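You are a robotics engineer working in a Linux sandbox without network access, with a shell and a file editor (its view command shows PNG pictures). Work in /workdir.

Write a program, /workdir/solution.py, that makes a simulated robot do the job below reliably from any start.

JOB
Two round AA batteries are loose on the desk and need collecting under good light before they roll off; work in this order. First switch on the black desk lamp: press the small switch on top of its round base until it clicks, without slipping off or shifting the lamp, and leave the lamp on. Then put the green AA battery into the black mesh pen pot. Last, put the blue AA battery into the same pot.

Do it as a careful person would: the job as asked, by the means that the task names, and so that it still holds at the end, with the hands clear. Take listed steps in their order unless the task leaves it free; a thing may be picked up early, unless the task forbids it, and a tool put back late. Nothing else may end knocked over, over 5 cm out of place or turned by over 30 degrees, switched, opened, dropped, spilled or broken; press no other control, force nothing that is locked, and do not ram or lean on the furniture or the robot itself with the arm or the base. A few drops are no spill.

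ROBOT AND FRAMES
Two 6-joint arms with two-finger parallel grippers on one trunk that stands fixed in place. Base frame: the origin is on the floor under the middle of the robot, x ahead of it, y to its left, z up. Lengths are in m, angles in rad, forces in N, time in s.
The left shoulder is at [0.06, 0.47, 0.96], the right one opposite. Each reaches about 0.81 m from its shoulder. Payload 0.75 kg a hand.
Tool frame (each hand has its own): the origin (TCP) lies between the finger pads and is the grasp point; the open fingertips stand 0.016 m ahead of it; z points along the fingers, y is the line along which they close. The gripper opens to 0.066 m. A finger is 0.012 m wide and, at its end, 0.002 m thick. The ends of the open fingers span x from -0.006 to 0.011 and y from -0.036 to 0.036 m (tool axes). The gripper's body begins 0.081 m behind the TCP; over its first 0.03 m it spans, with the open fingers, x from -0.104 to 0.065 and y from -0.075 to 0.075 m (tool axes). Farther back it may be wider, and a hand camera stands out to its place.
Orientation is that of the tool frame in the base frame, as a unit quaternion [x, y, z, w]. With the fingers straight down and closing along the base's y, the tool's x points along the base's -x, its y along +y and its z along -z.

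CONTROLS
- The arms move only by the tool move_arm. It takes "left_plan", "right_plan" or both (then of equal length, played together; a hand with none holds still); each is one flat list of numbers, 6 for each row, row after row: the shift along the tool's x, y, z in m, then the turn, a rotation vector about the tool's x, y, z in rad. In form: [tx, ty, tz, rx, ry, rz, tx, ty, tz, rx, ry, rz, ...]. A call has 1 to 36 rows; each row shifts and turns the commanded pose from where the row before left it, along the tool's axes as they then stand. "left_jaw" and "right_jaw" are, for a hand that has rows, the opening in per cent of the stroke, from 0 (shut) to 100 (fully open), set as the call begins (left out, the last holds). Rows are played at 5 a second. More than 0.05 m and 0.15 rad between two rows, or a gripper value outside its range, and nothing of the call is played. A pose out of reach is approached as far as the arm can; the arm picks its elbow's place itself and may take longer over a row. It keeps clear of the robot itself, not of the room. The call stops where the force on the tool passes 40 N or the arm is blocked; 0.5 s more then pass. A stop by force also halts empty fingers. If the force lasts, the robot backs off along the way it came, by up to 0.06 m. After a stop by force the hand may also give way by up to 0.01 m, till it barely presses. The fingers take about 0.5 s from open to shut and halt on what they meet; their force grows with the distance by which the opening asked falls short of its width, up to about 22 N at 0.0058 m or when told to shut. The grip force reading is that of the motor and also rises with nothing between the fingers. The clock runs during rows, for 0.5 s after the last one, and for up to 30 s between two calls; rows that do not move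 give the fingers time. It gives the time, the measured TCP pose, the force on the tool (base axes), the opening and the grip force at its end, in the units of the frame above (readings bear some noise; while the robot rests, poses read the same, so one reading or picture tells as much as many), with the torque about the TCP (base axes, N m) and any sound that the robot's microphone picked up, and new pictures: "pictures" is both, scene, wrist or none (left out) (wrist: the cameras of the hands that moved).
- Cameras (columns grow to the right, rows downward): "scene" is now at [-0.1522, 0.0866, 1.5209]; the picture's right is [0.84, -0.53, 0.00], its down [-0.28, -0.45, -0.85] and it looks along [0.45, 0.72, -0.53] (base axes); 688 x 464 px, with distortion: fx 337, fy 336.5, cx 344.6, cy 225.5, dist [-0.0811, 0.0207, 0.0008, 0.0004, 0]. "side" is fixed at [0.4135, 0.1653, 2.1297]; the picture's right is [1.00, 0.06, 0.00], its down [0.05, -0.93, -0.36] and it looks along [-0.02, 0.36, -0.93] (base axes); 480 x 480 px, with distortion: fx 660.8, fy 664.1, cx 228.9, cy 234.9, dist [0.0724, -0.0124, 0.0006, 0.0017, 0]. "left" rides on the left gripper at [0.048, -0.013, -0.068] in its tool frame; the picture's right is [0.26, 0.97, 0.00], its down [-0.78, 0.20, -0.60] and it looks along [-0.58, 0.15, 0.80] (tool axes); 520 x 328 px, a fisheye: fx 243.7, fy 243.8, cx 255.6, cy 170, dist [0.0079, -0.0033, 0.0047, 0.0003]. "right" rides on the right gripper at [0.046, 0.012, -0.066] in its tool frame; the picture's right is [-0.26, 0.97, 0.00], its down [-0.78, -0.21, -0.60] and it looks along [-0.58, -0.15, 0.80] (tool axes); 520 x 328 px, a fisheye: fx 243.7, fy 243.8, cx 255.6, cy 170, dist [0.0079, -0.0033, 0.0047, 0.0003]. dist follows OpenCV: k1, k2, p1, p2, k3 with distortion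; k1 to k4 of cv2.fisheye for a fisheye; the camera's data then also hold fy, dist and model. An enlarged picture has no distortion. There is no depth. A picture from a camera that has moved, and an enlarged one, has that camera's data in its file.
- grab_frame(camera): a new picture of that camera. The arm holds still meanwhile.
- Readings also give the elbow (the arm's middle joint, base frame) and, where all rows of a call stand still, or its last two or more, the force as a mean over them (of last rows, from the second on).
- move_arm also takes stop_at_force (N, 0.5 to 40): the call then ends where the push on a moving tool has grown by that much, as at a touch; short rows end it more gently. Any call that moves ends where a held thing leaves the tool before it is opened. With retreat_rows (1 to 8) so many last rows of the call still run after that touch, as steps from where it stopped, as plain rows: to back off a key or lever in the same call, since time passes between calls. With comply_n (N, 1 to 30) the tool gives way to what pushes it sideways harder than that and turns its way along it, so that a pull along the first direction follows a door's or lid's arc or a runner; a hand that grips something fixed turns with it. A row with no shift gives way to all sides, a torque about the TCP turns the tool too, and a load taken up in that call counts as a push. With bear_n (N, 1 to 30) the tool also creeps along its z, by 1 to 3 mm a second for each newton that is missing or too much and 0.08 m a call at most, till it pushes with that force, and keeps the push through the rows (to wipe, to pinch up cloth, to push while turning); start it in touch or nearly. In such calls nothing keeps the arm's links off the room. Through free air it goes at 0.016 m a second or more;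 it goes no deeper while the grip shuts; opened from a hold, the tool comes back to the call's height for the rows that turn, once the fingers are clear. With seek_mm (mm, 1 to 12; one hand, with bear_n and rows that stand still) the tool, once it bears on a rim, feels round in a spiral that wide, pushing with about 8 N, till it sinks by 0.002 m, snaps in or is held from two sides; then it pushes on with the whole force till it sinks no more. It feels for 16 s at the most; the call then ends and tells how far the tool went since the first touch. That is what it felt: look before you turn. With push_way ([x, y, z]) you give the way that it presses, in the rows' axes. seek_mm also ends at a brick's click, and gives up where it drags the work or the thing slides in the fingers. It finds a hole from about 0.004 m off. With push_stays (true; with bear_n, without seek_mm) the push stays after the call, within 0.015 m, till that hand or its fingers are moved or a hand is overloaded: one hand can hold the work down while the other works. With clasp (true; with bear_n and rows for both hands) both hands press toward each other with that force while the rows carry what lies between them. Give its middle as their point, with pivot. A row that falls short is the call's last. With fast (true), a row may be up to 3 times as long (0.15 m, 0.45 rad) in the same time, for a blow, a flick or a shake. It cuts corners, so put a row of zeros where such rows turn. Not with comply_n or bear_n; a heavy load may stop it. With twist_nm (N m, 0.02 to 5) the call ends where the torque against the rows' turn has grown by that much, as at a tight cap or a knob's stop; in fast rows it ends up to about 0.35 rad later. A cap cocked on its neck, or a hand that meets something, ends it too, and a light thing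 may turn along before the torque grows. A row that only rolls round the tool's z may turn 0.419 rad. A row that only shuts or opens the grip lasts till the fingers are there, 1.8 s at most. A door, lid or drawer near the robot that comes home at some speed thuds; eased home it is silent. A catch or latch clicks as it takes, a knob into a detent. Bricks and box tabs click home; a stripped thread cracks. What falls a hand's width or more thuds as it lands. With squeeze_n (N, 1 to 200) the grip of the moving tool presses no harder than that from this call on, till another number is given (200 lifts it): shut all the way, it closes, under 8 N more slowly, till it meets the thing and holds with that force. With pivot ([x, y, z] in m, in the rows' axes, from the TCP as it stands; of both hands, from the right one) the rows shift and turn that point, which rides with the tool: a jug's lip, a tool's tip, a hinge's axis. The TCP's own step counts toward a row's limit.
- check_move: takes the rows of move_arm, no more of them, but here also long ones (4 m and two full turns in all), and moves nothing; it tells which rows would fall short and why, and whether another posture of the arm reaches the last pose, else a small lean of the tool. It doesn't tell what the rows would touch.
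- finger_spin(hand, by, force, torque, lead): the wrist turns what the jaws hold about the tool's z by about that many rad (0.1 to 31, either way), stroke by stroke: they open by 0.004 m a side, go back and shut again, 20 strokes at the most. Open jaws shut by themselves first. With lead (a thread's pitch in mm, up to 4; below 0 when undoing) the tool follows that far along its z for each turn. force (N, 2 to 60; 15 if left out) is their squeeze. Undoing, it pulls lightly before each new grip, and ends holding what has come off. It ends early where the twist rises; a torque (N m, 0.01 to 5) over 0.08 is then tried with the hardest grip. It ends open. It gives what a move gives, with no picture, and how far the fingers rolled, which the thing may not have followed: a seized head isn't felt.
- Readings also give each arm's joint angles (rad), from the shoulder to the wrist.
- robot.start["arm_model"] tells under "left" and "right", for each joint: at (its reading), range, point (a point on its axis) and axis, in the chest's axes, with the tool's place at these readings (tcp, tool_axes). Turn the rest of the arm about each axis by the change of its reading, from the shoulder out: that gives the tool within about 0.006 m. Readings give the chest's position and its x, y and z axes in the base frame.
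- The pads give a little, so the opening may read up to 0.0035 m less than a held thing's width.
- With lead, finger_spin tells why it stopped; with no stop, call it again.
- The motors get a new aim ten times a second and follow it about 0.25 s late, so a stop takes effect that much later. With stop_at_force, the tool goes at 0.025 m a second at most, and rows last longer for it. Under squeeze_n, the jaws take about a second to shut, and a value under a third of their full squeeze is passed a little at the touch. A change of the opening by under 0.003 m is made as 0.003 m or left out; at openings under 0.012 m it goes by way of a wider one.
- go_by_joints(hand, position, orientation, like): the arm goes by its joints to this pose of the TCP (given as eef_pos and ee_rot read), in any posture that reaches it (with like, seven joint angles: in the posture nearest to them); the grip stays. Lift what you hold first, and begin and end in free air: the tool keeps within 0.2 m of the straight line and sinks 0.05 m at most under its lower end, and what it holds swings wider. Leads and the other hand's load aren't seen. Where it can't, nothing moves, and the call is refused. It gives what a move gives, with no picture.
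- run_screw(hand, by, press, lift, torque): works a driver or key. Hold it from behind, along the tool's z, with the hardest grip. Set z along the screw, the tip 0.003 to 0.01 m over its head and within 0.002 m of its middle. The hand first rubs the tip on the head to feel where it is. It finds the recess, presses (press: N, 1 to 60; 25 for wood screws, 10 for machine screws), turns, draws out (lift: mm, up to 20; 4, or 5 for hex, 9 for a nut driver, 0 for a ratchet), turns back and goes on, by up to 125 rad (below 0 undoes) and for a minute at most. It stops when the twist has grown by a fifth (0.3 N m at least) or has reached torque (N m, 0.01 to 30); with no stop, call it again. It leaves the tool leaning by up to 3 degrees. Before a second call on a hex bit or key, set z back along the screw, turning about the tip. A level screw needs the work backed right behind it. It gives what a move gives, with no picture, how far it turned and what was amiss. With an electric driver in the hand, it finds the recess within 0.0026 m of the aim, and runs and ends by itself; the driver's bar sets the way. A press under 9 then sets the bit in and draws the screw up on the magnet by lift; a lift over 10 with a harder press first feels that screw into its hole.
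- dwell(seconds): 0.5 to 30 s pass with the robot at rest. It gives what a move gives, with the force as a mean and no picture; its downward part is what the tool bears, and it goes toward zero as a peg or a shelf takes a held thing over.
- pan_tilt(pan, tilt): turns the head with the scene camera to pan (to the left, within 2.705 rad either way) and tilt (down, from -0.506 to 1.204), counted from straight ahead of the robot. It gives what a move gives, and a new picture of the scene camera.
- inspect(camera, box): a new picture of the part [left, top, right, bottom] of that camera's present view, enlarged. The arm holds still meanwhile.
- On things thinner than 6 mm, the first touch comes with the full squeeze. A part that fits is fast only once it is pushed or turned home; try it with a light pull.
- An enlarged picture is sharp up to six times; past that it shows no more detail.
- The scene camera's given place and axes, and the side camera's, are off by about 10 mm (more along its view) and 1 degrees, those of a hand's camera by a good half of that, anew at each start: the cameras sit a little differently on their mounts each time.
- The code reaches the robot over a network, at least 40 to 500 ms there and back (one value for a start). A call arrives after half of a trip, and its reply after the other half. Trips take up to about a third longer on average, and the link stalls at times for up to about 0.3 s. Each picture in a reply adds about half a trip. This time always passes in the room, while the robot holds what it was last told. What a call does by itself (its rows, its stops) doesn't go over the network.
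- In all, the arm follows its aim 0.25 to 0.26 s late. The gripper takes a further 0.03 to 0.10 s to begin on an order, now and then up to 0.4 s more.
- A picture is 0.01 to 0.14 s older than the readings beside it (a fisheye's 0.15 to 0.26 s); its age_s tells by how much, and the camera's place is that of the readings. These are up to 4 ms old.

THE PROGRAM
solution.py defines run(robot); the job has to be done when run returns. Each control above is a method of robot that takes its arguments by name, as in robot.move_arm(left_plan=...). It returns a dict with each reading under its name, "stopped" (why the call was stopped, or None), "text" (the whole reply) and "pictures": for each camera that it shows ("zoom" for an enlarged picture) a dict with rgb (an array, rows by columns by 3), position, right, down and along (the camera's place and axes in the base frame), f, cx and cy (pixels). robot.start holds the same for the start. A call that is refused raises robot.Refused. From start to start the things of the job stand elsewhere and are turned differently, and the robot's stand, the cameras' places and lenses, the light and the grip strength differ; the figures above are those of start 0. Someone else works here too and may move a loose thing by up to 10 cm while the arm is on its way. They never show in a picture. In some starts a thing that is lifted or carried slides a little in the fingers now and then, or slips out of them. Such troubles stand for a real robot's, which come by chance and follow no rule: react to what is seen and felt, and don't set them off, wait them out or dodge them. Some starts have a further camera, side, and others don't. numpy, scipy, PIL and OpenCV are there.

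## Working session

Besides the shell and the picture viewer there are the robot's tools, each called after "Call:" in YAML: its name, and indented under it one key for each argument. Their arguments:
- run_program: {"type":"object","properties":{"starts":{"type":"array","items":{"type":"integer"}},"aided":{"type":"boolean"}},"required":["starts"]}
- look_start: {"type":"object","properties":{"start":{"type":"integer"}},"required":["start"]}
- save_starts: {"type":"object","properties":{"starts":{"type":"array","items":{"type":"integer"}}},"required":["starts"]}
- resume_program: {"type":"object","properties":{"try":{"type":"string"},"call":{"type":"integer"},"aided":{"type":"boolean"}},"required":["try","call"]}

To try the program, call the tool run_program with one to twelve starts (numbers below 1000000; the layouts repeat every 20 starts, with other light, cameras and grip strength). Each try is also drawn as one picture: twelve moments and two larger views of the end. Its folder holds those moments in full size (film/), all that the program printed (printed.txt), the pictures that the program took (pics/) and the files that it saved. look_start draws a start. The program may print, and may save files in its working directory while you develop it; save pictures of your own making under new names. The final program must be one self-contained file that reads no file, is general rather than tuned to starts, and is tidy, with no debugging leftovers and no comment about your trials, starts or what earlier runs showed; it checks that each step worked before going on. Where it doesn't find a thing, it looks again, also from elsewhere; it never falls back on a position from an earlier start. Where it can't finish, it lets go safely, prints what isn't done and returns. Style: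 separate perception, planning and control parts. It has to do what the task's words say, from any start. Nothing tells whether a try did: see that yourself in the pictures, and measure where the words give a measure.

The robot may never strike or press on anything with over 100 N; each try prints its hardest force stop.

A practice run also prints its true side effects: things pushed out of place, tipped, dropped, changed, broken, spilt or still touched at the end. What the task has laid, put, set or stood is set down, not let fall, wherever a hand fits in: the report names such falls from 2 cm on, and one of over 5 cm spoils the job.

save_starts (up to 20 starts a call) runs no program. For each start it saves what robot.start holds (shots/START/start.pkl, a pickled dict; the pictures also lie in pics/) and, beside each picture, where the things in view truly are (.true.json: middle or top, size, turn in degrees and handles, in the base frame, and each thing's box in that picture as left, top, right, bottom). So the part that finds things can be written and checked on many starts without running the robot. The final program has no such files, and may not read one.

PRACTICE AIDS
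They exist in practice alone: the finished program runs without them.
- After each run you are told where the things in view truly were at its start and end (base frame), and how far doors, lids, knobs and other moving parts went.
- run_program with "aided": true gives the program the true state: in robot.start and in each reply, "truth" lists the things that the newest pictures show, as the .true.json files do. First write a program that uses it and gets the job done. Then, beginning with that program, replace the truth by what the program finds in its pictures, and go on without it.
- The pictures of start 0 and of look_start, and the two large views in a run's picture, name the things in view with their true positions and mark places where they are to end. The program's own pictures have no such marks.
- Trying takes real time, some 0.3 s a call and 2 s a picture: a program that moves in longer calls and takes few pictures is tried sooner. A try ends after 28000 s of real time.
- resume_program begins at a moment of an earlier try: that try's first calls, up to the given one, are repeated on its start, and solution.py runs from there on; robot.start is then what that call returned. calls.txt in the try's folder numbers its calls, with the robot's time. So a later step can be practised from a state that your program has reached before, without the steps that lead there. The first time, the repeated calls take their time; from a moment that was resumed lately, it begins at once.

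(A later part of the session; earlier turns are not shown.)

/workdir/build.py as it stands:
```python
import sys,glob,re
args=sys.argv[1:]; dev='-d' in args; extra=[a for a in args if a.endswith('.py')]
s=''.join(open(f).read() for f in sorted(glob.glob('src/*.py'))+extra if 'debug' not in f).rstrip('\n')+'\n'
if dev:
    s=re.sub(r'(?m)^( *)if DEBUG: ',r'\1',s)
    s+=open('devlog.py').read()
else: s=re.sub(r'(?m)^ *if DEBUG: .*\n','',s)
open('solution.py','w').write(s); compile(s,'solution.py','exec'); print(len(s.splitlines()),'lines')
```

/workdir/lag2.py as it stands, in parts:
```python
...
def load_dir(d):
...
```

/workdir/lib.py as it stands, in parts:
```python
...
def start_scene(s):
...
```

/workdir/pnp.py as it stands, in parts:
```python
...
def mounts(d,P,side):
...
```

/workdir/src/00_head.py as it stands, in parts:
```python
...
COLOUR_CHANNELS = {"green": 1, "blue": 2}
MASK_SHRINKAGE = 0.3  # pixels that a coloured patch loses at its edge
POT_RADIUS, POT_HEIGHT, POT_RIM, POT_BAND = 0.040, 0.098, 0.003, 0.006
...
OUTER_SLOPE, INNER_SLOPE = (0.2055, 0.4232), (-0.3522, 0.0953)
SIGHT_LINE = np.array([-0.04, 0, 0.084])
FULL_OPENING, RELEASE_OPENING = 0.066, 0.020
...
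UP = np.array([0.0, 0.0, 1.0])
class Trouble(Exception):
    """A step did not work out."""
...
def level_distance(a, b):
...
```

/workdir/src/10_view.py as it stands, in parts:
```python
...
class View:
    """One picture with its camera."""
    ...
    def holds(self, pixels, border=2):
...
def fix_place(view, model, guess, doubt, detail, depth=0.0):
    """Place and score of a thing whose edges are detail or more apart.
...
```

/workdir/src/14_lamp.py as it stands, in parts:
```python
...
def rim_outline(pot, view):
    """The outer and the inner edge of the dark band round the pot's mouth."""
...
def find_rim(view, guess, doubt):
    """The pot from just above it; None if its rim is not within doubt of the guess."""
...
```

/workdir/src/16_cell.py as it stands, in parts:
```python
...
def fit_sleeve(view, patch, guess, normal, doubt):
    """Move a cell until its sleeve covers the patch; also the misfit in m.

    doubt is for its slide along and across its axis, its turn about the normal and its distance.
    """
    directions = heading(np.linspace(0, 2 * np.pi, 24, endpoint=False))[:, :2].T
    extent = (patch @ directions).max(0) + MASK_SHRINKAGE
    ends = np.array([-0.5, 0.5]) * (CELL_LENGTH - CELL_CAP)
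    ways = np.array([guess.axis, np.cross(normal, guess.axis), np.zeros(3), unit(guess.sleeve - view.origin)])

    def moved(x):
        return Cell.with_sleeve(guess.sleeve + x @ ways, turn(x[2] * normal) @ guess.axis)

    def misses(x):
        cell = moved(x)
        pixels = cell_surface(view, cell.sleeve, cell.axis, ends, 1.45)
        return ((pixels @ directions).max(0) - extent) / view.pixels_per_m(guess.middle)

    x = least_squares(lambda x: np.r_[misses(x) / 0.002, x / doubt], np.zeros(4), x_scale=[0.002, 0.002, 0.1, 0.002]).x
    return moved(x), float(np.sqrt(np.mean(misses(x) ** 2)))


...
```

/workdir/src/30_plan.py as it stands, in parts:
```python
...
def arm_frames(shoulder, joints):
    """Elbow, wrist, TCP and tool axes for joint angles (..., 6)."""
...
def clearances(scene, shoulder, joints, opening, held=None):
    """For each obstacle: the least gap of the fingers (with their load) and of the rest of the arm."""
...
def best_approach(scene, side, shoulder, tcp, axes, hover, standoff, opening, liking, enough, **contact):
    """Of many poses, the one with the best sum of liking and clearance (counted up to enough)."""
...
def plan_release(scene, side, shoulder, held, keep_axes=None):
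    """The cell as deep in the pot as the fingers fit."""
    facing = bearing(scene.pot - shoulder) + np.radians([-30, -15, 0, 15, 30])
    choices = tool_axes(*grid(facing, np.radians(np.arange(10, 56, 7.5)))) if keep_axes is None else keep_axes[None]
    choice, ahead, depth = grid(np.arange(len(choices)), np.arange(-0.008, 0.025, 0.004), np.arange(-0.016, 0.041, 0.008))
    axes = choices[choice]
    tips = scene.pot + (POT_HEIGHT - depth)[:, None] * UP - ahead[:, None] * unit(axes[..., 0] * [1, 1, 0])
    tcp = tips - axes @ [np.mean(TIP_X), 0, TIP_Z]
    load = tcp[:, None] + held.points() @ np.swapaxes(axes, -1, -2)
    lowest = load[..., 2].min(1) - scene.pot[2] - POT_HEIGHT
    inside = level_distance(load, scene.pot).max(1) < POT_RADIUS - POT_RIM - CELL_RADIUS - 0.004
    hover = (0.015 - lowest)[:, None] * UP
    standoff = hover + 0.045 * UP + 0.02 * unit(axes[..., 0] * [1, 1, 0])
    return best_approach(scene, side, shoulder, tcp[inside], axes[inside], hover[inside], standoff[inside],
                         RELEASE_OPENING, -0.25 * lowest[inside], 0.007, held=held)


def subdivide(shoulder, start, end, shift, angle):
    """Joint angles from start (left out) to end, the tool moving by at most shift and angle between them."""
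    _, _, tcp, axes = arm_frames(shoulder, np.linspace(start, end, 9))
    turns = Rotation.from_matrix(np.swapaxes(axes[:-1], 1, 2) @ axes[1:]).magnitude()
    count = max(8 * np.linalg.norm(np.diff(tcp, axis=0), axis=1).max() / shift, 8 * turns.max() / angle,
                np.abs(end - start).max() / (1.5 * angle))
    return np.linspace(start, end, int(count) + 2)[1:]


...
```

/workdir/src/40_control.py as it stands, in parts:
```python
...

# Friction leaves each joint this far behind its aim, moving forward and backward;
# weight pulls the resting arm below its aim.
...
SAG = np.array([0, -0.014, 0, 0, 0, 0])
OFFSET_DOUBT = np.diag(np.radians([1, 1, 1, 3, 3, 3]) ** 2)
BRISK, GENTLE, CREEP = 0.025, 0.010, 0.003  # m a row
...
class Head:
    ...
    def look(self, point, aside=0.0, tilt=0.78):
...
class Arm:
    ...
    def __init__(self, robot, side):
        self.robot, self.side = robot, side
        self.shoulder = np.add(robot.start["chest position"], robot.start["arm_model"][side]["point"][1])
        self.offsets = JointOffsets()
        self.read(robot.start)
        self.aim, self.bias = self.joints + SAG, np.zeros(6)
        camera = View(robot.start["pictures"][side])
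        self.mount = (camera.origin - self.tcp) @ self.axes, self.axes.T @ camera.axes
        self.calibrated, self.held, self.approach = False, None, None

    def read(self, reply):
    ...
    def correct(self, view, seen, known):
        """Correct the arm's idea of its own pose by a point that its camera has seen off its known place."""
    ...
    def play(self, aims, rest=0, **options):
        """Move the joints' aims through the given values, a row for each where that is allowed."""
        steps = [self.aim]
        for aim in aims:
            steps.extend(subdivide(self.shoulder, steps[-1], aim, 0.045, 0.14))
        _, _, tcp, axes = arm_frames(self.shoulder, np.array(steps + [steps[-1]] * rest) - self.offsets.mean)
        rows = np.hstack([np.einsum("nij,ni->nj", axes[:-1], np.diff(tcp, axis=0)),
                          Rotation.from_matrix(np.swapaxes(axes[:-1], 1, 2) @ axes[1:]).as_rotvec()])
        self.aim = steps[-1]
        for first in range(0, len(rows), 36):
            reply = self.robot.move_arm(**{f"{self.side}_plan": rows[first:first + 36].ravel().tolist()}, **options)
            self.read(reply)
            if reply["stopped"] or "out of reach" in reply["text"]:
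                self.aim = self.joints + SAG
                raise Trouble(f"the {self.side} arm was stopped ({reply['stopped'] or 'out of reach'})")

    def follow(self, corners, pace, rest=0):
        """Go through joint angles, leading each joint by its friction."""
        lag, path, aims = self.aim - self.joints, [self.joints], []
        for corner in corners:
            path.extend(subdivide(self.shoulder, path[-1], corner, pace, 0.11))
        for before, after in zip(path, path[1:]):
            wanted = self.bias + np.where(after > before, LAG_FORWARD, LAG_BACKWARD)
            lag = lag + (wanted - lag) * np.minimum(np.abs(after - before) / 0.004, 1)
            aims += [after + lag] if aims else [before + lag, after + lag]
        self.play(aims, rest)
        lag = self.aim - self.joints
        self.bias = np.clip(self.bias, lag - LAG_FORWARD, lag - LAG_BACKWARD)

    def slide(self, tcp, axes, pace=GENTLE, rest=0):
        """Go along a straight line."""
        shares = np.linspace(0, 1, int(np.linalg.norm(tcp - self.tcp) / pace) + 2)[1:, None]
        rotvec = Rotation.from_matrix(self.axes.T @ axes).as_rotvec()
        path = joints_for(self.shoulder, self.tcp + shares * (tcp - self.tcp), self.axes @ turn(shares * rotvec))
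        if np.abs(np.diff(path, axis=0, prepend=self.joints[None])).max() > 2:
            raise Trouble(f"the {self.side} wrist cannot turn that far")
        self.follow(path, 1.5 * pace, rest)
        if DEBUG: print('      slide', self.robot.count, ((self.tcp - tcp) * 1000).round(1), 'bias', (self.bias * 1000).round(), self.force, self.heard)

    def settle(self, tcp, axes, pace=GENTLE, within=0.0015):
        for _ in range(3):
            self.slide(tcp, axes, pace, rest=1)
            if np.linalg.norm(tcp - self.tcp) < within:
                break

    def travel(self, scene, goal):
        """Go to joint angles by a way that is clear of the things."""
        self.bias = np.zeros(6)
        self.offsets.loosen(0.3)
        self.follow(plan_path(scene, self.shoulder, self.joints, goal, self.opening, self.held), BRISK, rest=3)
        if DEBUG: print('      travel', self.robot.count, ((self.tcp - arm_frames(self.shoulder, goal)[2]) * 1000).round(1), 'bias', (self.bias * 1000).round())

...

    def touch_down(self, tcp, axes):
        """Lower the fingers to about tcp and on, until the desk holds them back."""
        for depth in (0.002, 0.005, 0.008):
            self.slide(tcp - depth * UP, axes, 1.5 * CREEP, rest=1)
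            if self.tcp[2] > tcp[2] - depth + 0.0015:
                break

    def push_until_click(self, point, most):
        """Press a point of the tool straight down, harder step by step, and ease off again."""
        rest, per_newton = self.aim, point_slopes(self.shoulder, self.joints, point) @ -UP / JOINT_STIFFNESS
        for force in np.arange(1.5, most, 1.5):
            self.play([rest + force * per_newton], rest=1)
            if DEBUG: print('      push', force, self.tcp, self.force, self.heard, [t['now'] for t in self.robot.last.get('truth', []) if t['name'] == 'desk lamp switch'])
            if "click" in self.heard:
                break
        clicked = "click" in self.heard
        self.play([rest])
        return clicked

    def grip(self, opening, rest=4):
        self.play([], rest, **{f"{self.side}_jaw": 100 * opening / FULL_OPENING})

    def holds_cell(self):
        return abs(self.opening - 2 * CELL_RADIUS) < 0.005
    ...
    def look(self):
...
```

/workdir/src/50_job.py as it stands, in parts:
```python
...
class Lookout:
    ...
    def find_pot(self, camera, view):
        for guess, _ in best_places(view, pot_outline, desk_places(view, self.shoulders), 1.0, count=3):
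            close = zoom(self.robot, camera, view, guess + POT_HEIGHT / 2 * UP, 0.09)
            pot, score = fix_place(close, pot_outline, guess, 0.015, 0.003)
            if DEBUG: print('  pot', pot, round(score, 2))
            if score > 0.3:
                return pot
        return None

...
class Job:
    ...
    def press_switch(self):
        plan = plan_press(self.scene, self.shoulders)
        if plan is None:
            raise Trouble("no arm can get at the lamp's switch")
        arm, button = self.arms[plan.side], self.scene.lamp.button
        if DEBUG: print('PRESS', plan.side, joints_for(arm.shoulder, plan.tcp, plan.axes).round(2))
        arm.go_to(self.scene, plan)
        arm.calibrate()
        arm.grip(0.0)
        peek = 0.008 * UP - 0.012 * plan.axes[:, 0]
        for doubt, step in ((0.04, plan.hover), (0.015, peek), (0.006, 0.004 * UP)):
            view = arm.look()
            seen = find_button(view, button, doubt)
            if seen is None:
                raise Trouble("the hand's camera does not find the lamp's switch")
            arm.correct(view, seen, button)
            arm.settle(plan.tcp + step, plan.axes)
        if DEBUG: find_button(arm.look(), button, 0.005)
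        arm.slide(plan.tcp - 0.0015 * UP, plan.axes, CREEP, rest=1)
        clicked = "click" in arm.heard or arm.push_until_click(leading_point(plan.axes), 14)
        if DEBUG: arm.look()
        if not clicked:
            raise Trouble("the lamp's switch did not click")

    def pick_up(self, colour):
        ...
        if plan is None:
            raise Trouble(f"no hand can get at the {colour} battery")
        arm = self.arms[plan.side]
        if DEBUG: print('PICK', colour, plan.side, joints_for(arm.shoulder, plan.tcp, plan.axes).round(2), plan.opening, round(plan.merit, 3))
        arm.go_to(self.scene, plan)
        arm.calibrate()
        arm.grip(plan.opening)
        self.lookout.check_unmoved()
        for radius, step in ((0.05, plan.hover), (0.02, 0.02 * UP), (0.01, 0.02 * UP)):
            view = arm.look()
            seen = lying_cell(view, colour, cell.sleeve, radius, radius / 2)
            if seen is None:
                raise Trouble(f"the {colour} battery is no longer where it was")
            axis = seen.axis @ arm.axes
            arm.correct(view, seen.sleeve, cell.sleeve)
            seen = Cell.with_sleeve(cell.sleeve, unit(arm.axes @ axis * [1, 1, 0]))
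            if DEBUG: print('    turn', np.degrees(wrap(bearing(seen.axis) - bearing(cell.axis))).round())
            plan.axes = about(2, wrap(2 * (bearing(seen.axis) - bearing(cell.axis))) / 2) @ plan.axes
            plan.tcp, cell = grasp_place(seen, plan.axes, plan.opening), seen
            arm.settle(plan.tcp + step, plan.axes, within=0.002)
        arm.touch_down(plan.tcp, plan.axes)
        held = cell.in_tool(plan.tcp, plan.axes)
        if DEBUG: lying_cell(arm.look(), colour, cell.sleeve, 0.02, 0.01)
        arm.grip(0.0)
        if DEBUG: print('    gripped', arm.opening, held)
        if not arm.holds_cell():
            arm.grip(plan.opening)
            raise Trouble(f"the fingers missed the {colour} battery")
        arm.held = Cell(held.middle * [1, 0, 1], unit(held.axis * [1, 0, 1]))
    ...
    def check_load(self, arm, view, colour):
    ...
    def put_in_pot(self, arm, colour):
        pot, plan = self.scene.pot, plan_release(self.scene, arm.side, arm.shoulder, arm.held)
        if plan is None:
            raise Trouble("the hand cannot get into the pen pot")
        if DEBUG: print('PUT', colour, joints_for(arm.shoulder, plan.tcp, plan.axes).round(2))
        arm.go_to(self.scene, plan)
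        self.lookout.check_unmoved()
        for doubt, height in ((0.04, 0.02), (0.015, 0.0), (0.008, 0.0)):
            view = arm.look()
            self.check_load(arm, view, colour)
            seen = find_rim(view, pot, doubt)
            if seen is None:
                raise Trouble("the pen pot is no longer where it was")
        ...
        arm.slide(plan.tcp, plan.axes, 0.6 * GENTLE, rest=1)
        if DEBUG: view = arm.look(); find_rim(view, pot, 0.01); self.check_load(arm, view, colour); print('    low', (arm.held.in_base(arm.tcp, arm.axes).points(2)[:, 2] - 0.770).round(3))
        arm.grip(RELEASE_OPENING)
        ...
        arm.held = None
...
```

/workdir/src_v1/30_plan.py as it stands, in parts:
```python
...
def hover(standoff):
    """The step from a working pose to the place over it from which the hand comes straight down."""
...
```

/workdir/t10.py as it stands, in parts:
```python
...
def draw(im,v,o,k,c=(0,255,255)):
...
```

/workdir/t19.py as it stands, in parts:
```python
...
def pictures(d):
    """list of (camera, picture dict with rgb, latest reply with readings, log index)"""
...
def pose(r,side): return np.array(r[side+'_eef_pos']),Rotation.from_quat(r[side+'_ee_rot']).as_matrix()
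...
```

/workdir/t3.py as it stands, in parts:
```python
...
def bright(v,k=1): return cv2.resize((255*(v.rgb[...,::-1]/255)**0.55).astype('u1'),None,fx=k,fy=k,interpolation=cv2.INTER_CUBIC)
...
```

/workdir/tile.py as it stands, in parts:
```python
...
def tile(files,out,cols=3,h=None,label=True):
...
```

```bash
cd /workdir && sed -i 's/CELL_RADIUS, CELL_LENGTH, CELL_CAP = .*/CELL_RADIUS, CELL_LENGTH, CELL_CAP = 0.0071, 0.050, 0.012/; s/^MASK_SHRINKAGE = 0.3/MASK_SHRINKAGE = 0.8/' src/00_head.py && python3 - <<'E'
from pnp import *
import lib
for d in sorted(glob.glob('runs/0*/log.pkl')):
    try: L=load_dir(d[:-8])
    except Exception: continue
    for e in L:
        if len(e)==3 and isinstance(e[2],dict) and 'out of reach' in e[2].get('text',''): print(d,[l for l in e[2]['text'].split('\n') if 'reach' in l]); break
ims=[]
for d,ids in(('runs/014_start61',(82,84,88,91,134,137)),('runs/014_start62',(104,108,111,114,182,189))):
    P=pictures(d); m,o,sh=mounts(d,P,'left'); sc=start_scene(int(d[-2:])%20)
    for c,p,r,i in P:
        if i in ids:
            tcp,A=pose(r,'left'); v=View(p,tcp+A@m[0],A@m[1]); pot,s=fix_place(v,rim_outline,sc.pot,0.03,0.003,0.02); print(i,((pot-sc.pot)*1000).round(1),round(s,2))
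            im=bright(v,2); draw(im,v,rim_outline(pot,v),2); ims.append(im[:560,200:900])
tile(ims,'t.png',4,330)
E
```

```text
runs/010_start10/log.pkl ["right hand out of reach, approached as far as the arm can: row 15 (row 15: the arm can't take that pose from this posture; short by 0.01 m and 0.087 rad)"]
82 [-3.  -4.4  0.9] 0.35
84 [-2.6 -4.7  0.6] 0.3
88 [-2.  -1.2 -0.7] 0.29
91 [-2.3  2.3 -0.1] 0.42
134 [-3.4 -1.5  0.3] 0.35
137 [-0.8  1.7 -0.1] 0.34
104 [-0.9 -4.8  0.9] 0.5
108 [-1.6 -4.8  0.4] 0.43
111 [-2.5 -5.2  2. ] 0.53
114 [-4.7 -5.7 -0.9] 0.52
182 [-0.4 -4.9 -0.1] 0.42
189 [-3.5 -5.  -1.5] 0.44
```

View /workdir/t.png

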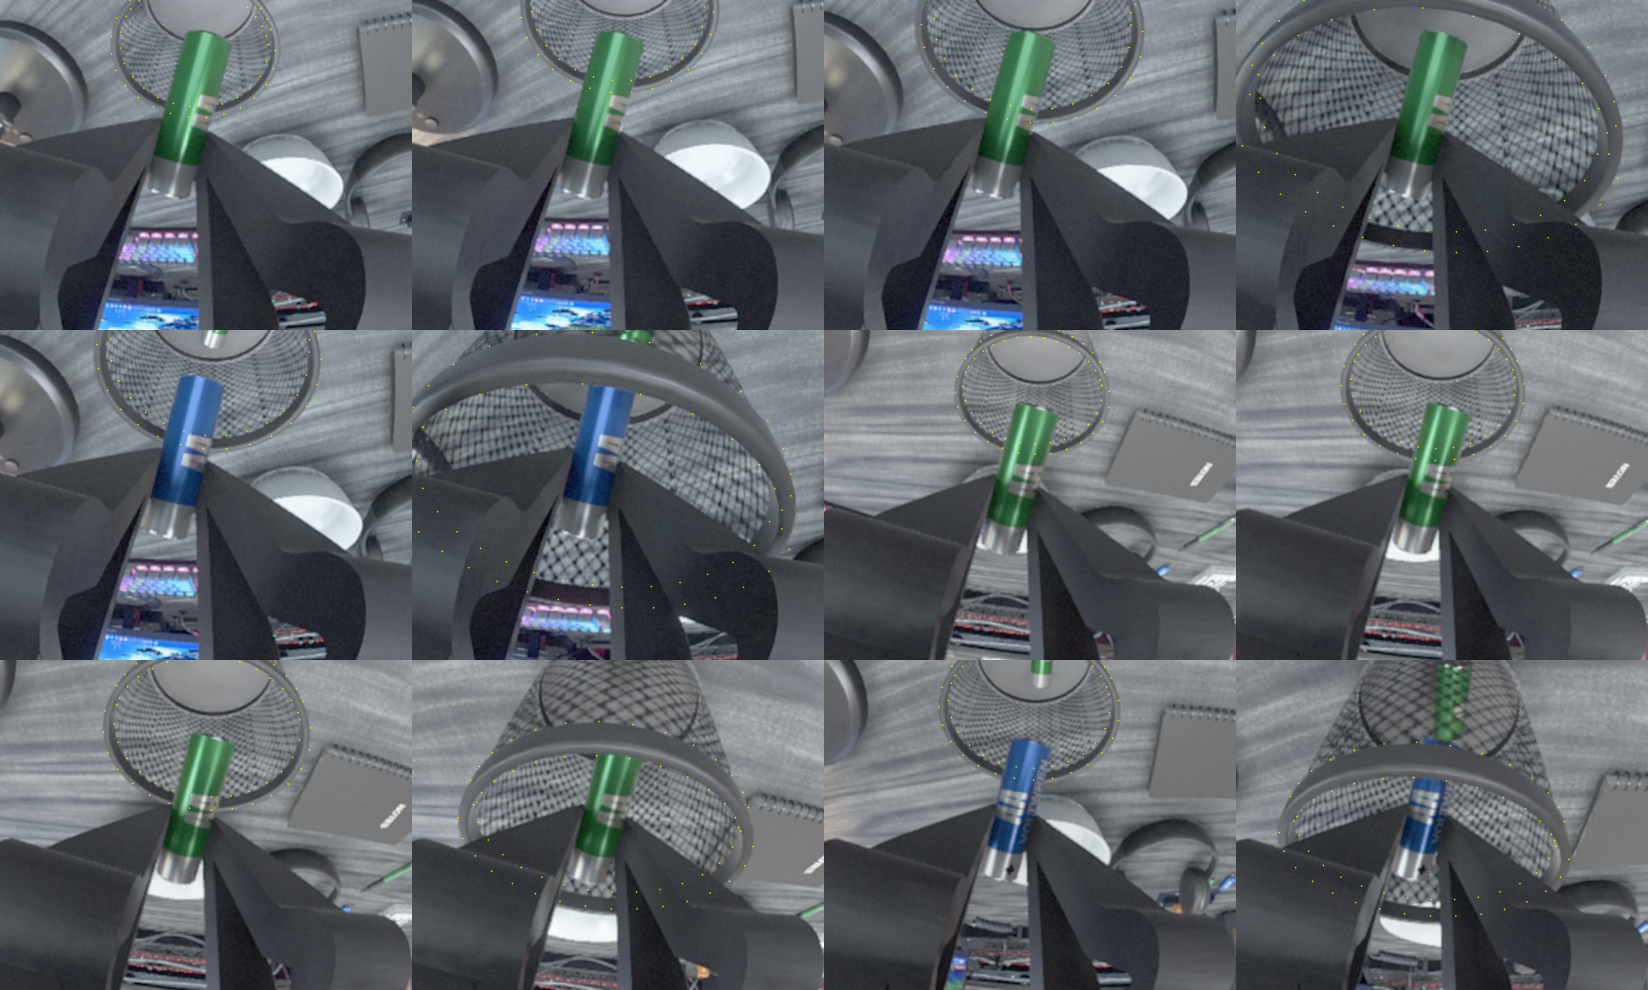

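```bash
cd /workdir && cat > ed.py <<'E'
def sub(f,a,b):
    s=open('/workdir/src/'+f).read(); assert s.count(a)==1,(f,a,s.count(a)); open('/workdir/src/'+f,'w').write(s.replace(a,b))
def between(f,a,b,new):
    s=open('/workdir/src/'+f).read(); i=s.index(a); j=s.index(b,i) if b else len(s); open('/workdir/src/'+f,'w').write(s[:i]+new+s[j:])
E
python3 - <<'E'
from ed import *
between('40_control.py','# Friction leaves','OFFSET_DOUBT','''# Friction and weight leave each joint this far behind its aim, moving forward and
# backward; at the shoulder that grows with each metre that the wrist is out.
LAGS = np.array([[0.002, 0.012, 0.006, 0.003, 0.004, 0.003], [-0.002, -0.004, -0.009, -0.003, -0.004, -0.003]])
LAGS_PER_REACH = np.array([[0, -0.036, 0, 0, 0, 0], [0, -0.082, 0, 0, 0, 0]])
''')
sub('40_control.py','''        self.aim, self.bias = self.joints + SAG, np.zeros(6)
''','''        self.aim, self.bias = self.joints + self.lags(self.joints).mean(0), np.zeros(6)
''')
between('40_control.py','            if reply["stopped"] or','    def slide','''            if reply["stopped"] or "out of reach" in reply["text"]:
                self.aim = self.joints
                raise Trouble(f"the {self.side} arm was stopped: {reply['stopped'] or 'out of reach'}")

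    def lags(self, joints):
        return LAGS + LAGS_PER_REACH * level_distance(arm_frames(self.shoulder, joints)[1], self.shoulder)

    def follow(self, corners, pace, rest=0):
        """Go through joint angles, leading each joint by its friction."""
        lag, path, aims = self.aim - self.joints, [self.joints], []
        for corner in corners:
            path.extend(subdivide(self.shoulder, path[-1], corner, pace, 0.11))
        for before, after in zip(path, path[1:]):
            wanted = self.bias + np.where(after > before, *self.lags(after))
            lag = lag + (wanted - lag) * np.minimum(np.abs(after - before) / 0.004, 1)
            aims += [after + lag] if aims else [before + lag, after + lag]
        self.play(aims, rest)
        self.bias = np.clip(self.bias, *(self.aim - self.joints - self.lags(self.joints)))

''')
between('40_control.py','    def settle','    def travel','''    def settle(self, tcp, axes, within=0.002):
        """Go to a place over the work; its height matters less than its place on the level."""
        for _ in range(3):
            self.slide(tcp, axes, rest=2)
            if np.linalg.norm((tcp - self.tcp) * [1, 1, 0.4]) < within:
                break

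''')
between('40_control.py','    def touch_down','    def push_until_click','''    def touch_down(self, tcp, axes):
        """Lower the fingers to about tcp, until the desk holds them back, and take the push off again."""
        bias = self.bias
        for depth in (0.0, 0.0025, 0.005):
            self.slide(tcp - depth * UP, axes, 1.5 * CREEP, rest=2)
            if self.tcp[2] > tcp[2] - depth + 0.0012:
                break
        self.bias = bias
        self.play([self.joints + bias + self.lags(self.joints).mean(0)])
        if DEBUG: print('      eased', ((self.tcp - tcp) * 1000).round(1), self.force)

''')
sub('40_control.py',"        self.play([], rest, **{f\"{self.side}_jaw\": 100 * opening / FULL_OPENING})\n","        self.play([], rest, **{f\"{self.side}_jaw\": 100 * opening / FULL_OPENING})\n        if DEBUG: print('      grip', self.opening, self.force)\n")
sub('00_head.py','SIGHT_LINE = np.array([-0.04, 0, 0.084])','HAND_CAMERA, SIGHT_LINE = np.array([[0.047, 0, -0.067], [-0.04, 0, 0.084]])')
between('30_plan.py','    hover = (0.015 - lowest)','def subdivide','''    hover = (0.015 - lowest)[:, None] * UP
    standoff = scene.pot + POT_HEIGHT * UP - axes @ (HAND_CAMERA + [-0.045, 0, 0.17]) - tcp
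    standoff[:, 2] = np.maximum(standoff[:, 2], hover[:, 2] + 0.025)
    return best_approach(scene, side, shoulder, tcp[inside], axes[inside], hover[inside], standoff[inside],
                         RELEASE_OPENING, -0.18 * lowest[inside], 0.009, held=held)


''')
sub('16_cell.py','''    extent = (patch @ directions).max(0) + MASK_SHRINKAGE
''','''    directions = directions[:, view.holds(patch[(patch @ directions).argmax(0)], border=0)]
    extent = (patch @ directions).max(0) + MASK_SHRINKAGE
''')
sub('50_job.py','''        for radius, step in ((0.05, plan.hover), (0.02, 0.02 * UP), (0.01, 0.02 * UP)):''','''        for radius, step in ((0.05, plan.hover), (0.02, 0.024 * UP), (0.01, 0.014 * UP)):''')
sub('50_job.py','''            arm.settle(plan.tcp + step, plan.axes, within=0.002)
        arm.touch''','''            arm.settle(plan.tcp + step, plan.axes, within=0.003)
        arm.touch''')
sub('50_job.py',"            arm.settle(plan.tcp + step, plan.axes)\n","            arm.settle(plan.tcp + step, plan.axes, within=0.2 * doubt)\n")
between('50_job.py','        for doubt, height in ((0.04, 0.02)','        if DEBUG: view = arm.look(); find_rim','''        for doubt, share in ((0.04, 1.0), (0.015, 0.45), (0.008, 0.0)):
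            view = arm.look()
            if share > 0:
                self.check_load(arm, view, colour)
                plan = plan_release(self.scene, arm.side, arm.shoulder, arm.held, plan.axes)
                if plan is None:
                    raise Trouble("the hand cannot get into the pen pot")
                arm.approach = plan
            seen = find_rim(view, pot, doubt)
            if seen is None:
                raise Trouble("the pen pot is no longer where it was")
            arm.correct(view, seen + POT_HEIGHT * UP, pot + POT_HEIGHT * UP)
            arm.settle(plan.tcp + share * plan.hover, plan.axes, within=0.003)
''')
sub('50_job.py',"find_rim(view, pot, 0.01); self.check_load(arm, view, colour); print('    low',","find_rim(view, pot, 0.01); print('    gap', {k: np.round(v, 3) for k, v in clearances(self.scene, arm.shoulder, arm.joints, RELEASE_OPENING, arm.held).items() if k == 'pot'}, 'lean', np.degrees(np.arccos(-arm.axes[2, 2])).round(), 'low',")
sub('50_job.py',"if score > 0.3:","if score > 0.38:")
E
python3 build.py -d
```

```text
1338 lines
```

Call:
run_program:
  starts: [63,64,65,66,67,80]
  aided: true

```text
start 63: the program ran to its end; ended at 281 s after 133 calls; force stops 0; side effects: none; picture: runs/015_start63/film.png
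truly, at the start (base frame, m): desk lamp switch middle [0.517, -0.177, 0.782], slid to -0.0 (shut 0.0, open 0.002); rechargeable cell middle [0.484, 0.079, 0.767], turned -67.0 degrees; pen pot middle [0.556, 0.074, 0.809], turned -175.0 degrees; rechargeable cell middle [0.427, 0.082, 0.767], turned 90.0 degrees; desk lamp middle [0.47, -0.249, 0.988], turned 0.0 degrees; notebook middle [0.61, 0.24, 0.766], turned -2.0 degrees
truly, at the end (base frame, m): desk lamp switch middle [0.517, -0.177, 0.782], slid to -0.0 (shut 0.0, open 0.002); rechargeable cell middle [0.567, 0.086, 0.771], turned 142.0 degrees; pen pot middle [0.558, 0.072, 0.809], turned -175.0 degrees; rechargeable cell middle [0.555, 0.054, 0.771], turned -6.0 degrees
truly, parts that move: desk lamp switch slides from 0 (shut) to 2 (open) mm: -0 at the start, -0 to 1.5 on the way, -0 at the end; fn key slides from 0 (shut) to 4 (open) mm: -0 at the start, -0 to -0 on the way, -0 at the end; menu key slides from 0 (shut) to 4 (open) mm: -0 at the start, -0 to -0 on the way, -0 at the end; right control key slides from 0 (shut) to 4 (open) mm: -0 at the start, -0 to -0 on the way, -0 at the end; left key slides from 0 (shut) to 4 (open) mm: -0 at the start, -0 to -0 on the way, -0 at the end; down key slides from 0 (shut) to 4 (open) mm: -0 at the start, -0 to -0 on the way, -0 at the end; space key slides from 0 (shut) to 4 (open) mm: -0 at the start, -0 to -0 on the way, -0 at the end; right key slides from 0 (shut) to 4 (open) mm: -0 at the start, -0 to -0 on the way, -0 at the end
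Done

start 64: the program ran to its end; ended at 240 s after 137 calls; force stops 0; side effects: none; picture: runs/015_start64/film.png
truly, at the start (base frame, m): desk lamp switch middle [0.517, -0.177, 0.782], slid to -0.0 (shut 0.0, open 0.002); rechargeable cell middle [0.393, 0.21, 0.767], turned 37.0 degrees; pen pot middle [0.536, 0.013, 0.809], turned -83.0 degrees; rechargeable cell middle [0.394, -0.013, 0.767], turned 137.0 degrees; desk lamp middle [0.472, -0.251, 0.988], turned 2.0 degrees; notebook middle [0.61, 0.24, 0.766], turned -2.0 degrees
truly, at the end (base frame, m): desk lamp switch middle [0.517, -0.177, 0.782], slid to -0.0 (shut 0.0, open 0.002); rechargeable cell middle [0.546, 0.024, 0.771], turned 133.0 degrees; pen pot middle [0.539, 0.011, 0.809], turned -83.0 degrees; rechargeable cell middle [0.538, 0.0, 0.779], turned -143.0 degrees
truly, parts that move: desk lamp switch slides from 0 (shut) to 2 (open) mm: -0 at the start, -0 to 0.9 on the way, -0 at the end; fn key slides from 0 (shut) to 4 (open) mm: -0 at the start, -0 to -0 on the way, -0 at the end; right control key slides from 0 (shut) to 4 (open) mm: -0 at the start, -0 to -0 on the way, -0 at the end; menu key slides from 0 (shut) to 4 (open) mm: -0 at the start, -0 to -0 on the way, -0 at the end; left key slides from 0 (shut) to 4 (open) mm: -0 at the start, -0 to -0 on the way, -0 at the end; down key slides from 0 (shut) to 4 (open) mm: -0 at the start, -0 to -0 on the way, -0 at the end; right key slides from 0 (shut) to 4 (open) mm: -0 at the start, -0 to -0 on the way, -0 at the end; space key slides from 0 (shut) to 4 (open) mm: -0 at the start, -0 to -0 on the way, -0 at the end
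Done

start 65: the program ran to its end; ended at 265 s after 135 calls; force stops 0; side effects: none; picture: runs/015_start65/film.png
truly, at the start (base frame, m): desk lamp switch middle [0.517, -0.177, 0.782], slid to -0.0 (shut 0.0, open 0.002); rechargeable cell middle [0.495, 0.184, 0.767], turned -2.0 degrees; pen pot middle [0.55, 0.062, 0.809], turned 83.0 degrees; rechargeable cell middle [0.296, -0.001, 0.767], turned -134.0 degrees; desk lamp middle [0.47, -0.249, 0.988], turned 0.0 degrees; notebook middle [0.61, 0.24, 0.766], turned -2.0 degrees
truly, at the end (base frame, m): desk lamp switch middle [0.517, -0.177, 0.782], slid to -0.0 (shut 0.0, open 0.002); rechargeable cell middle [0.549, 0.043, 0.771], turned 174.0 degrees; pen pot middle [0.55, 0.06, 0.809], turned 84.0 degrees; rechargeable cell middle [0.555, 0.067, 0.771], turned 147.0 degrees
truly, parts that move: desk lamp switch slides from 0 (shut) to 2 (open) mm: -0 at the start, -0 to 1 on the way, -0 at the end; fn key slides from 0 (shut) to 4 (open) mm: -0 at the start, -0 to -0 on the way, -0 at the end; menu key slides from 0 (shut) to 4 (open) mm: -0 at the start, -0 to -0 on the way, -0 at the end; right control key slides from 0 (shut) to 4 (open) mm: -0 at the start, -0 to -0 on the way, -0 at the end; left key slides from 0 (shut) to 4 (open) mm: -0 at the start, -0 to -0 on the way, -0 at the end; space key slides from 0 (shut) to 4 (open) mm: -0 at the start, -0 to -0 on the way, -0 at the end; down key slides from 0 (shut) to 4 (open) mm: -0 at the start, -0 to -0 on the way, -0 at the end; right key slides from 0 (shut) to 4 (open) mm: -0 at the start, -0 to -0 on the way, -0 at the end
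Done

start 66: the program ran to its end; ended at 218 s after 136 calls; force stops 0; side effects: none; picture: runs/015_start66/film.png
truly, at the start (base frame, m): desk lamp switch middle [0.47, -0.129, 0.782], slid to -0.0 (shut 0.0, open 0.002); rechargeable cell middle [0.298, 0.061, 0.767], turned 146.0 degrees; pen pot middle [0.527, 0.088, 0.809], turned -156.0 degrees; rechargeable cell middle [0.27, -0.075, 0.767], turned 54.0 degrees; desk lamp middle [0.427, -0.203, 0.988], turned 3.0 degrees; notebook middle [0.56, 0.29, 0.766], turned -2.0 degrees; water bowl middle [0.66, 0.103, 0.786], turned -90.0 degrees
truly, at the end (base frame, m): desk lamp switch middle [0.47, -0.129, 0.782], slid to -0.0 (shut 0.0, open 0.002); rechargeable cell middle [0.539, 0.095, 0.771], turned -55.0 degrees; pen pot middle [0.527, 0.088, 0.809], turned -156.0 degrees; rechargeable cell middle [0.516, 0.076, 0.771], turned -57.0 degrees
truly, parts that move: desk lamp switch slides from 0 (shut) to 2 (open) mm: -0 at the start, -0 to 1.9 on the way, -0 at the end; right control key slides from 0 (shut) to 4 (open) mm: -0 at the start, -0 to -0 on the way, -0 at the end; fn key slides from 0 (shut) to 4 (open) mm: -0 at the start, -0 to -0 on the way, -0 at the end; menu key slides from 0 (shut) to 4 (open) mm: -0 at the start, -0 to -0 on the way, -0 at the end; left key slides from 0 (shut) to 4 (open) mm: -0 at the start, -0 to -0 on the way, -0 at the end; down key slides from 0 (shut) to 4 (open) mm: -0 at the start, -0 to -0 on the way, -0 at the end; right key slides from 0 (shut) to 4 (open) mm: -0 at the start, -0 to -0 on the way, -0 at the end; space key slides from 0 (shut) to 4 (open) mm: -0 at the start, -0 to -0 on the way, -0 at the end
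Done

start 67: the program ran to its end; ended at 218 s after 128 calls; force stops 0; side effects: none; picture: runs/015_start67/film.png
truly, at the start (base frame, m): desk lamp switch middle [0.467, -0.177, 0.782], slid to -0.0 (shut 0.0, open 0.002); rechargeable cell middle [0.404, 0.139, 0.767], turned -90.0 degrees; pen pot middle [0.493, 0.059, 0.809], turned -6.0 degrees; rechargeable cell middle [0.357, 0.078, 0.767], turned 176.0 degrees; desk lamp middle [0.42, -0.249, 0.988], turned 0.0 degrees; water bowl middle [0.66, 0.053, 0.786], turned -90.0 degrees
truly, at the end (base frame, m): desk lamp switch middle [0.467, -0.177, 0.782], slid to -0.0 (shut 0.0, open 0.002); rechargeable cell middle [0.482, 0.051, 0.771], turned 107.0 degrees; pen pot middle [0.492, 0.059, 0.809], turned -5.0 degrees; rechargeable cell middle [0.497, 0.063, 0.779], turned 1.0 degrees
truly, parts that move: desk lamp switch slides from 0 (shut) to 2 (open) mm: -0 at the start, -0 to 2 on the way, -0 at the end; right control key slides from 0 (shut) to 4 (open) mm: -0 at the start, -0 to -0 on the way, -0 at the end; fn key slides from 0 (shut) to 4 (open) mm: -0 at the start, -0 to -0 on the way, -0 at the end; left key slides from 0 (shut) to 4 (open) mm: -0 at the start, -0 to -0 on the way, -0 at the end; menu key slides from 0 (shut) to 4 (open) mm: -0 at the start, -0 to -0 on the way, -0 at the end; down key slides from 0 (shut) to 4 (open) mm: -0 at the start, -0 to -0 on the way, -0 at the end; right key slides from 0 (shut) to 4 (open) mm: -0 at the start, -0 to -0 on the way, -0 at the end; space key slides from 0 (shut) to 4 (open) mm: -0 at the start, -0 to -0 on the way, -0 at the end
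Done

start 80: the program ran to its end; ended at 208 s after 130 calls; force stops 0; side effects: none; picture: runs/015_start80/film.png
truly, at the start (base frame, m): desk lamp switch middle [0.632, 0.594, 0.782], slid to -0.0 (shut 0.0, open 0.002); rechargeable cell middle [0.265, 0.822, 0.767], turned 158.0 degrees; pen pot middle [0.479, 0.771, 0.809], turned 79.0 degrees; rechargeable cell middle [0.411, 0.555, 0.767], turned 103.0 degrees
truly, at the end (base frame, m): desk lamp switch middle [0.63, 0.593, 0.782], slid to -0.0 (shut 0.0, open 0.002); rechargeable cell middle [0.489, 0.767, 0.771], turned 9.0 degrees; pen pot middle [0.479, 0.772, 0.809], turned 79.0 degrees; rechargeable cell middle [0.481, 0.782, 0.78], turned 115.0 degrees
truly, parts that move: desk lamp switch slides from 0 (shut) to 2 (open) mm: -0 at the start, -0 to 2 on the way, -0 at the end; right control key slides from 0 (shut) to 4 (open) mm: -0 at the start, -0 to -0 on the way, -0 at the end; left key slides from 0 (shut) to 4 (open) mm: -0 at the start, -0 to -0 on the way, -0 at the end; space key slides from 0 (shut) to 4 (open) mm: -0 at the start, -0 to -0 on the way, -0 at the end; right shift key slides from 0 (shut) to 4 (open) mm: -0 at the start, -0 to -0 on the way, -0 at the end; fn key slides from 0 (shut) to 4 (open) mm: -0 at the start, -0 to -0 on the way, -0 at the end; menu key slides from 0 (shut) to 4 (open) mm: -0 at the start, -0 to -0 on the way, -0 at the end; down key slides from 0 (shut) to 4 (open) mm: -0 at the start, -0 to -0 on the way, -0 at the end
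Done
```

```bash
cd /workdir; python3 build.py >/dev/null && cp solution.py sol_v2.py; for s in 64 65 80; do echo == $s; awk '/^PRESS/{p=1} /^foot/{p=0} p' runs/015_start$s/debug.txt | cut -c1-150 | head -22; done; grep -h -E "gap|released|eased|grip 0.01|hand sees|mount" runs/015*/debug.txt | cut -c1-130 | head -70
```

```text
== 64
PRESS right [ 0.43  0.61  1.92  2.11  0.4  -1.05]
      travel 20 [-1.2  0.5 -5.2] bias [-3.  0. -0. -6.  3.  0.]
      grip 0.0661 [-9.4, -5.3, 4.4]
      grip 0.0 [-8.4, -3.7, 2.0]
    mount [ 0.0453  0.0171 -0.0658] 0.87
      grip 0.0 [-6.8, -2.7, 2.2]
    button [ -5.  -12.4  -7.9] 0.92
      offsets [ 0.3  0.1 -0.7  1.1  1.6  0. ] tcp moved [2.8 8.2 7.4]
      slide 27 [-1.6 -1.  -4.9] bias [-3.  0. -3. -7.  3.  5.] [-12.3, -6.3, 6.4] 
    button [-3.6  1.7  3. ] 0.91
      offsets [-0.   0.5 -1.2  0.2  1.7 -0.3] tcp moved [ 2.7 -1.7 -1.4]
      slide 29 [-0.  -1.  -3.5] bias [-2.  0. -1. -7.  5.  5.] [5.1, 1.0, 4.5] 
    button [-1.8 -0.3  0.8] 0.94
      offsets [-0.1  0.6 -1.4  0.5  1.8 -0.2] tcp moved [ 1.  -0.1 -0.1]
      slide 31 [-1.7 -0.5 -3.3] bias [-1. -6. -1. -8.  5.  5.] [12.4, 4.8, -10.8] 
      slide 32 [-2.9  0.5 -1.9] bias [-1. -6. -5.  3.  5.  0.] [-0.9, -2.0, -8.2] 
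      slide 33 [0.3 0.8 0.8] bias [-1. -6. -5. -2.  5.  2.] [1.6, 0.9, -6.0] 
    button [-1.3 -0.4  1.3] 0.69
      slide 35 [0.8 0.2 1.7] bias [ -1.  -5.  -6. -13.   5.  13.] [-9.3, -2.9, 7.6] 
      push 1.5 [ 0.5161 -0.1907  0.7971] [-8.0, -5.6, 8.1] click [0.0009]
      slide 39 [-0.5  0.8 -1.8] bias [ -1. -10.  -6. -15.  -3.  17.] [11.5, 5.5, -11.8] 
      slide 40 [-0.2  1.4  0. ] bias [-10. -10.  -4. -15.  14.  12.] [12.0, 6.2, -8.1] 
== 65
PRESS right [ 0.46  0.6   1.95  2.35  0.35 -1.2 ]
      travel 20 [ 0.2 -0.5 -3.1] bias [ 0.  0.  0.  6.  0. -6.]
      grip 0.066 [-7.8, -4.4, 5.5]
      grip 0.0 [-7.5, -3.4, 1.7]
    mount [ 0.0482  0.0101 -0.0739] 0.89
      grip 0.0 [-5.5, -3.6, 2.3]
    button [ 4.2 -4.4  3.7] 0.92
      offsets [ 0.3  0.3  0.2 -0.5  0.4 -0. ] tcp moved [-3.5  3.2 -2.8]
      slide 27 [ 0.8 -0.6 -3.2] bias [ 1.  0.  0.  5.  0. -2.] [-11.5, -7.0, 4.7] 
    button [ 0.4 -1.  -1.1] 0.92
      offsets [ 0.5  0.2  0.2 -0.3  0.3  0.3] tcp moved [-0.3  0.8  0.8]
      slide 29 [-0.2 -0.3 -4.7] bias [ 1.  0.  3.  5.  4. -9.] [0.2, -0.2, 5.5] 
    button [ 0.8 -0.3 -0.1] 0.94
      offsets [ 0.6  0.2  0.2 -0.5  0.2  0.2] tcp moved [-0.5  0.5  0. ]
      slide 31 [-1.9 -0.  -3.3] bias [  0.  -0.   3. -17.   8.  11.] [9.6, 3.6, -4.4] 
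      slide 32 [-2.7  1.3 -2.8] bias [ -4.  -4.   1. -16.   8.  11.] [-1.5, -0.3, -5.7] 
      slide 33 [ 0.6 -0.3 -0.6] bias [-4. -7.  1. -5.  8.  6.] [-2.8, -0.4, -5.6] 
    button [-0.9 -0.8  0.6] 0.72
      slide 35 [ 2.  -0.2  1.1] bias [ -1.  -7.   1.   7.   8. -10.] [-8.9, -5.7, 7.2] 
      push 1.5 [ 0.5158 -0.1898  0.7967] [-3.2, -2.8, 5.2]  [0.0006]
      push 3.0 [ 0.5158 -0.1898  0.7964] [-1.1, 0.5, 4.2] click [0.001]
      slide 40 [-0.2  0.7 -0. ] bias [ -1.  -9.   1. -11.  -0.  11.] [11.1, 6.4, -10.5] 
== 80
PRESS left [-0.05  1.06  0.91  0.83  1.27 -0.44]
      travel 20 [ 1.7 -0.2 -1.8] bias [ 0.  0.  0.  6.  0. -1.]
      grip 0.066 [-11.9, 0.9, 3.1]
      grip 0.0 [-6.8, 0.0, 2.9]
    mount [ 0.0564 -0.0152 -0.0679] 0.77
      grip 0.0 [-5.3, 1.0, 2.5]
    button [ -7.6  -2.  -16.3] 0.86
      offsets [-0.3 -0.8 -0.4  1.8  0.   0.1] tcp moved [ 4.7  0.7 13.6]
      slide 27 [ 0.6 -1.4 -0.3] bias [ 3.  0. -3.  3.  0.  1.] [-29.7, -0.3, 5.0] 
    button [-0.2  4.7  1.7] 0.93
      offsets [-0.9 -0.5 -0.3  2.5  0.2 -0.7] tcp moved [ 0.2 -5.  -2.1]
      slide 29 [ 0.4  0.3 -0.5] bias [ 3.  0.  8.  3. -5. -4.] [7.8, -1.0, 3.4] 
    button [-0.2  0.3  0.2] 0.91
      offsets [-1.  -0.4 -0.3  2.5  0.1 -0.6] tcp moved [ 0.2 -0.3 -0.2]
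      slide 31 [ 0.4  1.3 -4. ] bias [ 2. -3.  8.  3.  3. -4.] [34.1, 0.1, -3.3] 
      slide 32 [-2.3  1.7 -3.6] bias [-2. -4. -1.  3.  7.  4.] [-1.2, 3.0, -4.0] 
      slide 33 [-0.5 -0.5  2.7] bias [-2. -4. -1.  7. -0. -1.] [13.7, -1.0, -7.6] 
    button [-3.2 -0.5  0.6] 0.77
      slide 35 [ 0.7 -1.2  2.2] bias [-1.  1. -1.  7. -0. -4.] [2.0, -0.2, 5.2] 
      push 1.5 [0.6389 0.5825 0.7971] [4.4, -1.5, 6.5] click [0.002]
      slide 39 [-1.2  0.  -4.1] bias [-1. -4. -1.  5.  3. -0.] [30.2, -0.6, -9.2] 
      slide 40 [-0.8  1.8 -1.5] bias [-4. -8. -1.  5.  3. -1.] [-4.0, 1.1, -8.4] 
    mount [ 0.0522  0.0146 -0.0692] 0.74
    mount [ 0.0486 -0.0081 -0.0668] 0.95
      eased [-0.1 -0.4  1.8] [-10.7, 8.8, 0.1]
      grip 0.013 [-4.8, 3.5, -0.1]
    gap {'pot': array([0.006, 0.033])} lean 25.0 low [0.043 0.076]
    released 0.02 
    hand sees 300
      eased [ 1.6 -0.3 -0.7] [-6.2, 4.6, -0.8]
      grip 0.013 [-5.1, 2.7, 0.6]
    gap {'pot': array([0.005, 0.032])} lean 25.0 low [0.077 0.044]
    released 0.02 
    hand sees 371
    mount [ 0.0453  0.0171 -0.0658] 0.87
    mount [ 0.048  -0.0175 -0.0631] 0.88
      eased [-0.3  2.7  0.4] [-4.3, 2.6, 2.0]
      grip 0.0129 [-1.7, -0.9, 0.8]
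    gap {'pot': array([0.004, 0.033])} lean 32.0 low [0.048 0.082]
      grip 0.0199 [1.9, -1.2, 0.0]
    released 0.0199 
    hand sees 466
      eased [ 1.6 -1.   0.3] [-3.5, 6.7, -0.2]
      grip 0.0129 [1.1, -3.6, 0.3]
    gap {'pot': array([0.009, 0.036])} lean 33.0 low [0.092 0.056]
      grip 0.0199 [12.9, -13.6, -1.7]
    released 0.0199 
    hand sees 743
    mount [ 0.0482  0.0101 -0.0739] 0.89
    mount [ 0.0472 -0.0151 -0.0673] 0.96
      eased [-0.5 -0.2  1.8] [-5.2, 5.1, 0.3]
      grip 0.013 [3.3, -2.6, 1.0]
    gap {'pot': array([0.008, 0.03 ])} lean 25.0 low [0.045 0.077]
    released 0.02 
    hand sees 364
      eased [ 1.  -1.  -1.5] [6.8, -5.9, 5.3]
      grip 0.013 [-4.7, 7.7, 1.4]
    gap {'pot': array([0.003, 0.031])} lean 24.0 low [0.044 0.075]
    released 0.02 
    hand sees 368
    mount [ 0.0487  0.0159 -0.0659] 0.63
    mount [ 0.0486 -0.0117 -0.061 ] 0.51
      eased [0.  3.4 3.8] [-4.8, 8.3, 0.7]
      grip 0.013 [0.1, -0.3, 1.9]
    gap {'pot': array([0.007, 0.034])} lean 32.0 low [0.075 0.055]
    released 0.02 
    hand sees 247
      eased [ 1.6 -0.3  0.4] [8.7, -17.4, 0.1]
      grip 0.013 [-1.0, 3.1, -0.1]
    gap {'pot': array([0.007, 0.035])} lean 17.0 low [0.068 0.047]
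    released 0.02 
    hand sees 513
    mount [ 0.046   0.0124 -0.0715] 0.54
    mount [ 0.047  -0.0123 -0.0643] 0.81
      eased [-0.4  1.1  1.8] [-6.2, 3.4, 2.3]
      grip 0.0133 [-0.7, 0.4, 2.6]
    gap {'pot': array([0.005, 0.035])} lean 17.0 low [0.044 0.071]
    released 0.02 
    hand sees 368
      eased [-1.3  1.  -0.7] [2.7, -1.5, 7.5]
      grip 0.013 [-0.2, 0.1, 2.8]
    gap {'pot': array([0.007, 0.036])} lean 17.0 low [0.069 0.055]
    released 0.02 
    hand sees 385
    mount [ 0.0564 -0.0152 -0.0679] 0.77
      eased [0.2 0.6 2.5] [-0.1, -2.3, 1.8]
      grip 0.0131 [-0.1, 1.2, 0.3]
    gap {'pot': array([0.008, 0.037])} lean 17.0 low [0.072 0.049]
    released 0.0202 
    hand sees 421
      eased [-1.   0.4 -0.9] [2.2, -0.7, 4.3]
      grip 0.0131 [7.6, 0.3, -0.1]
```

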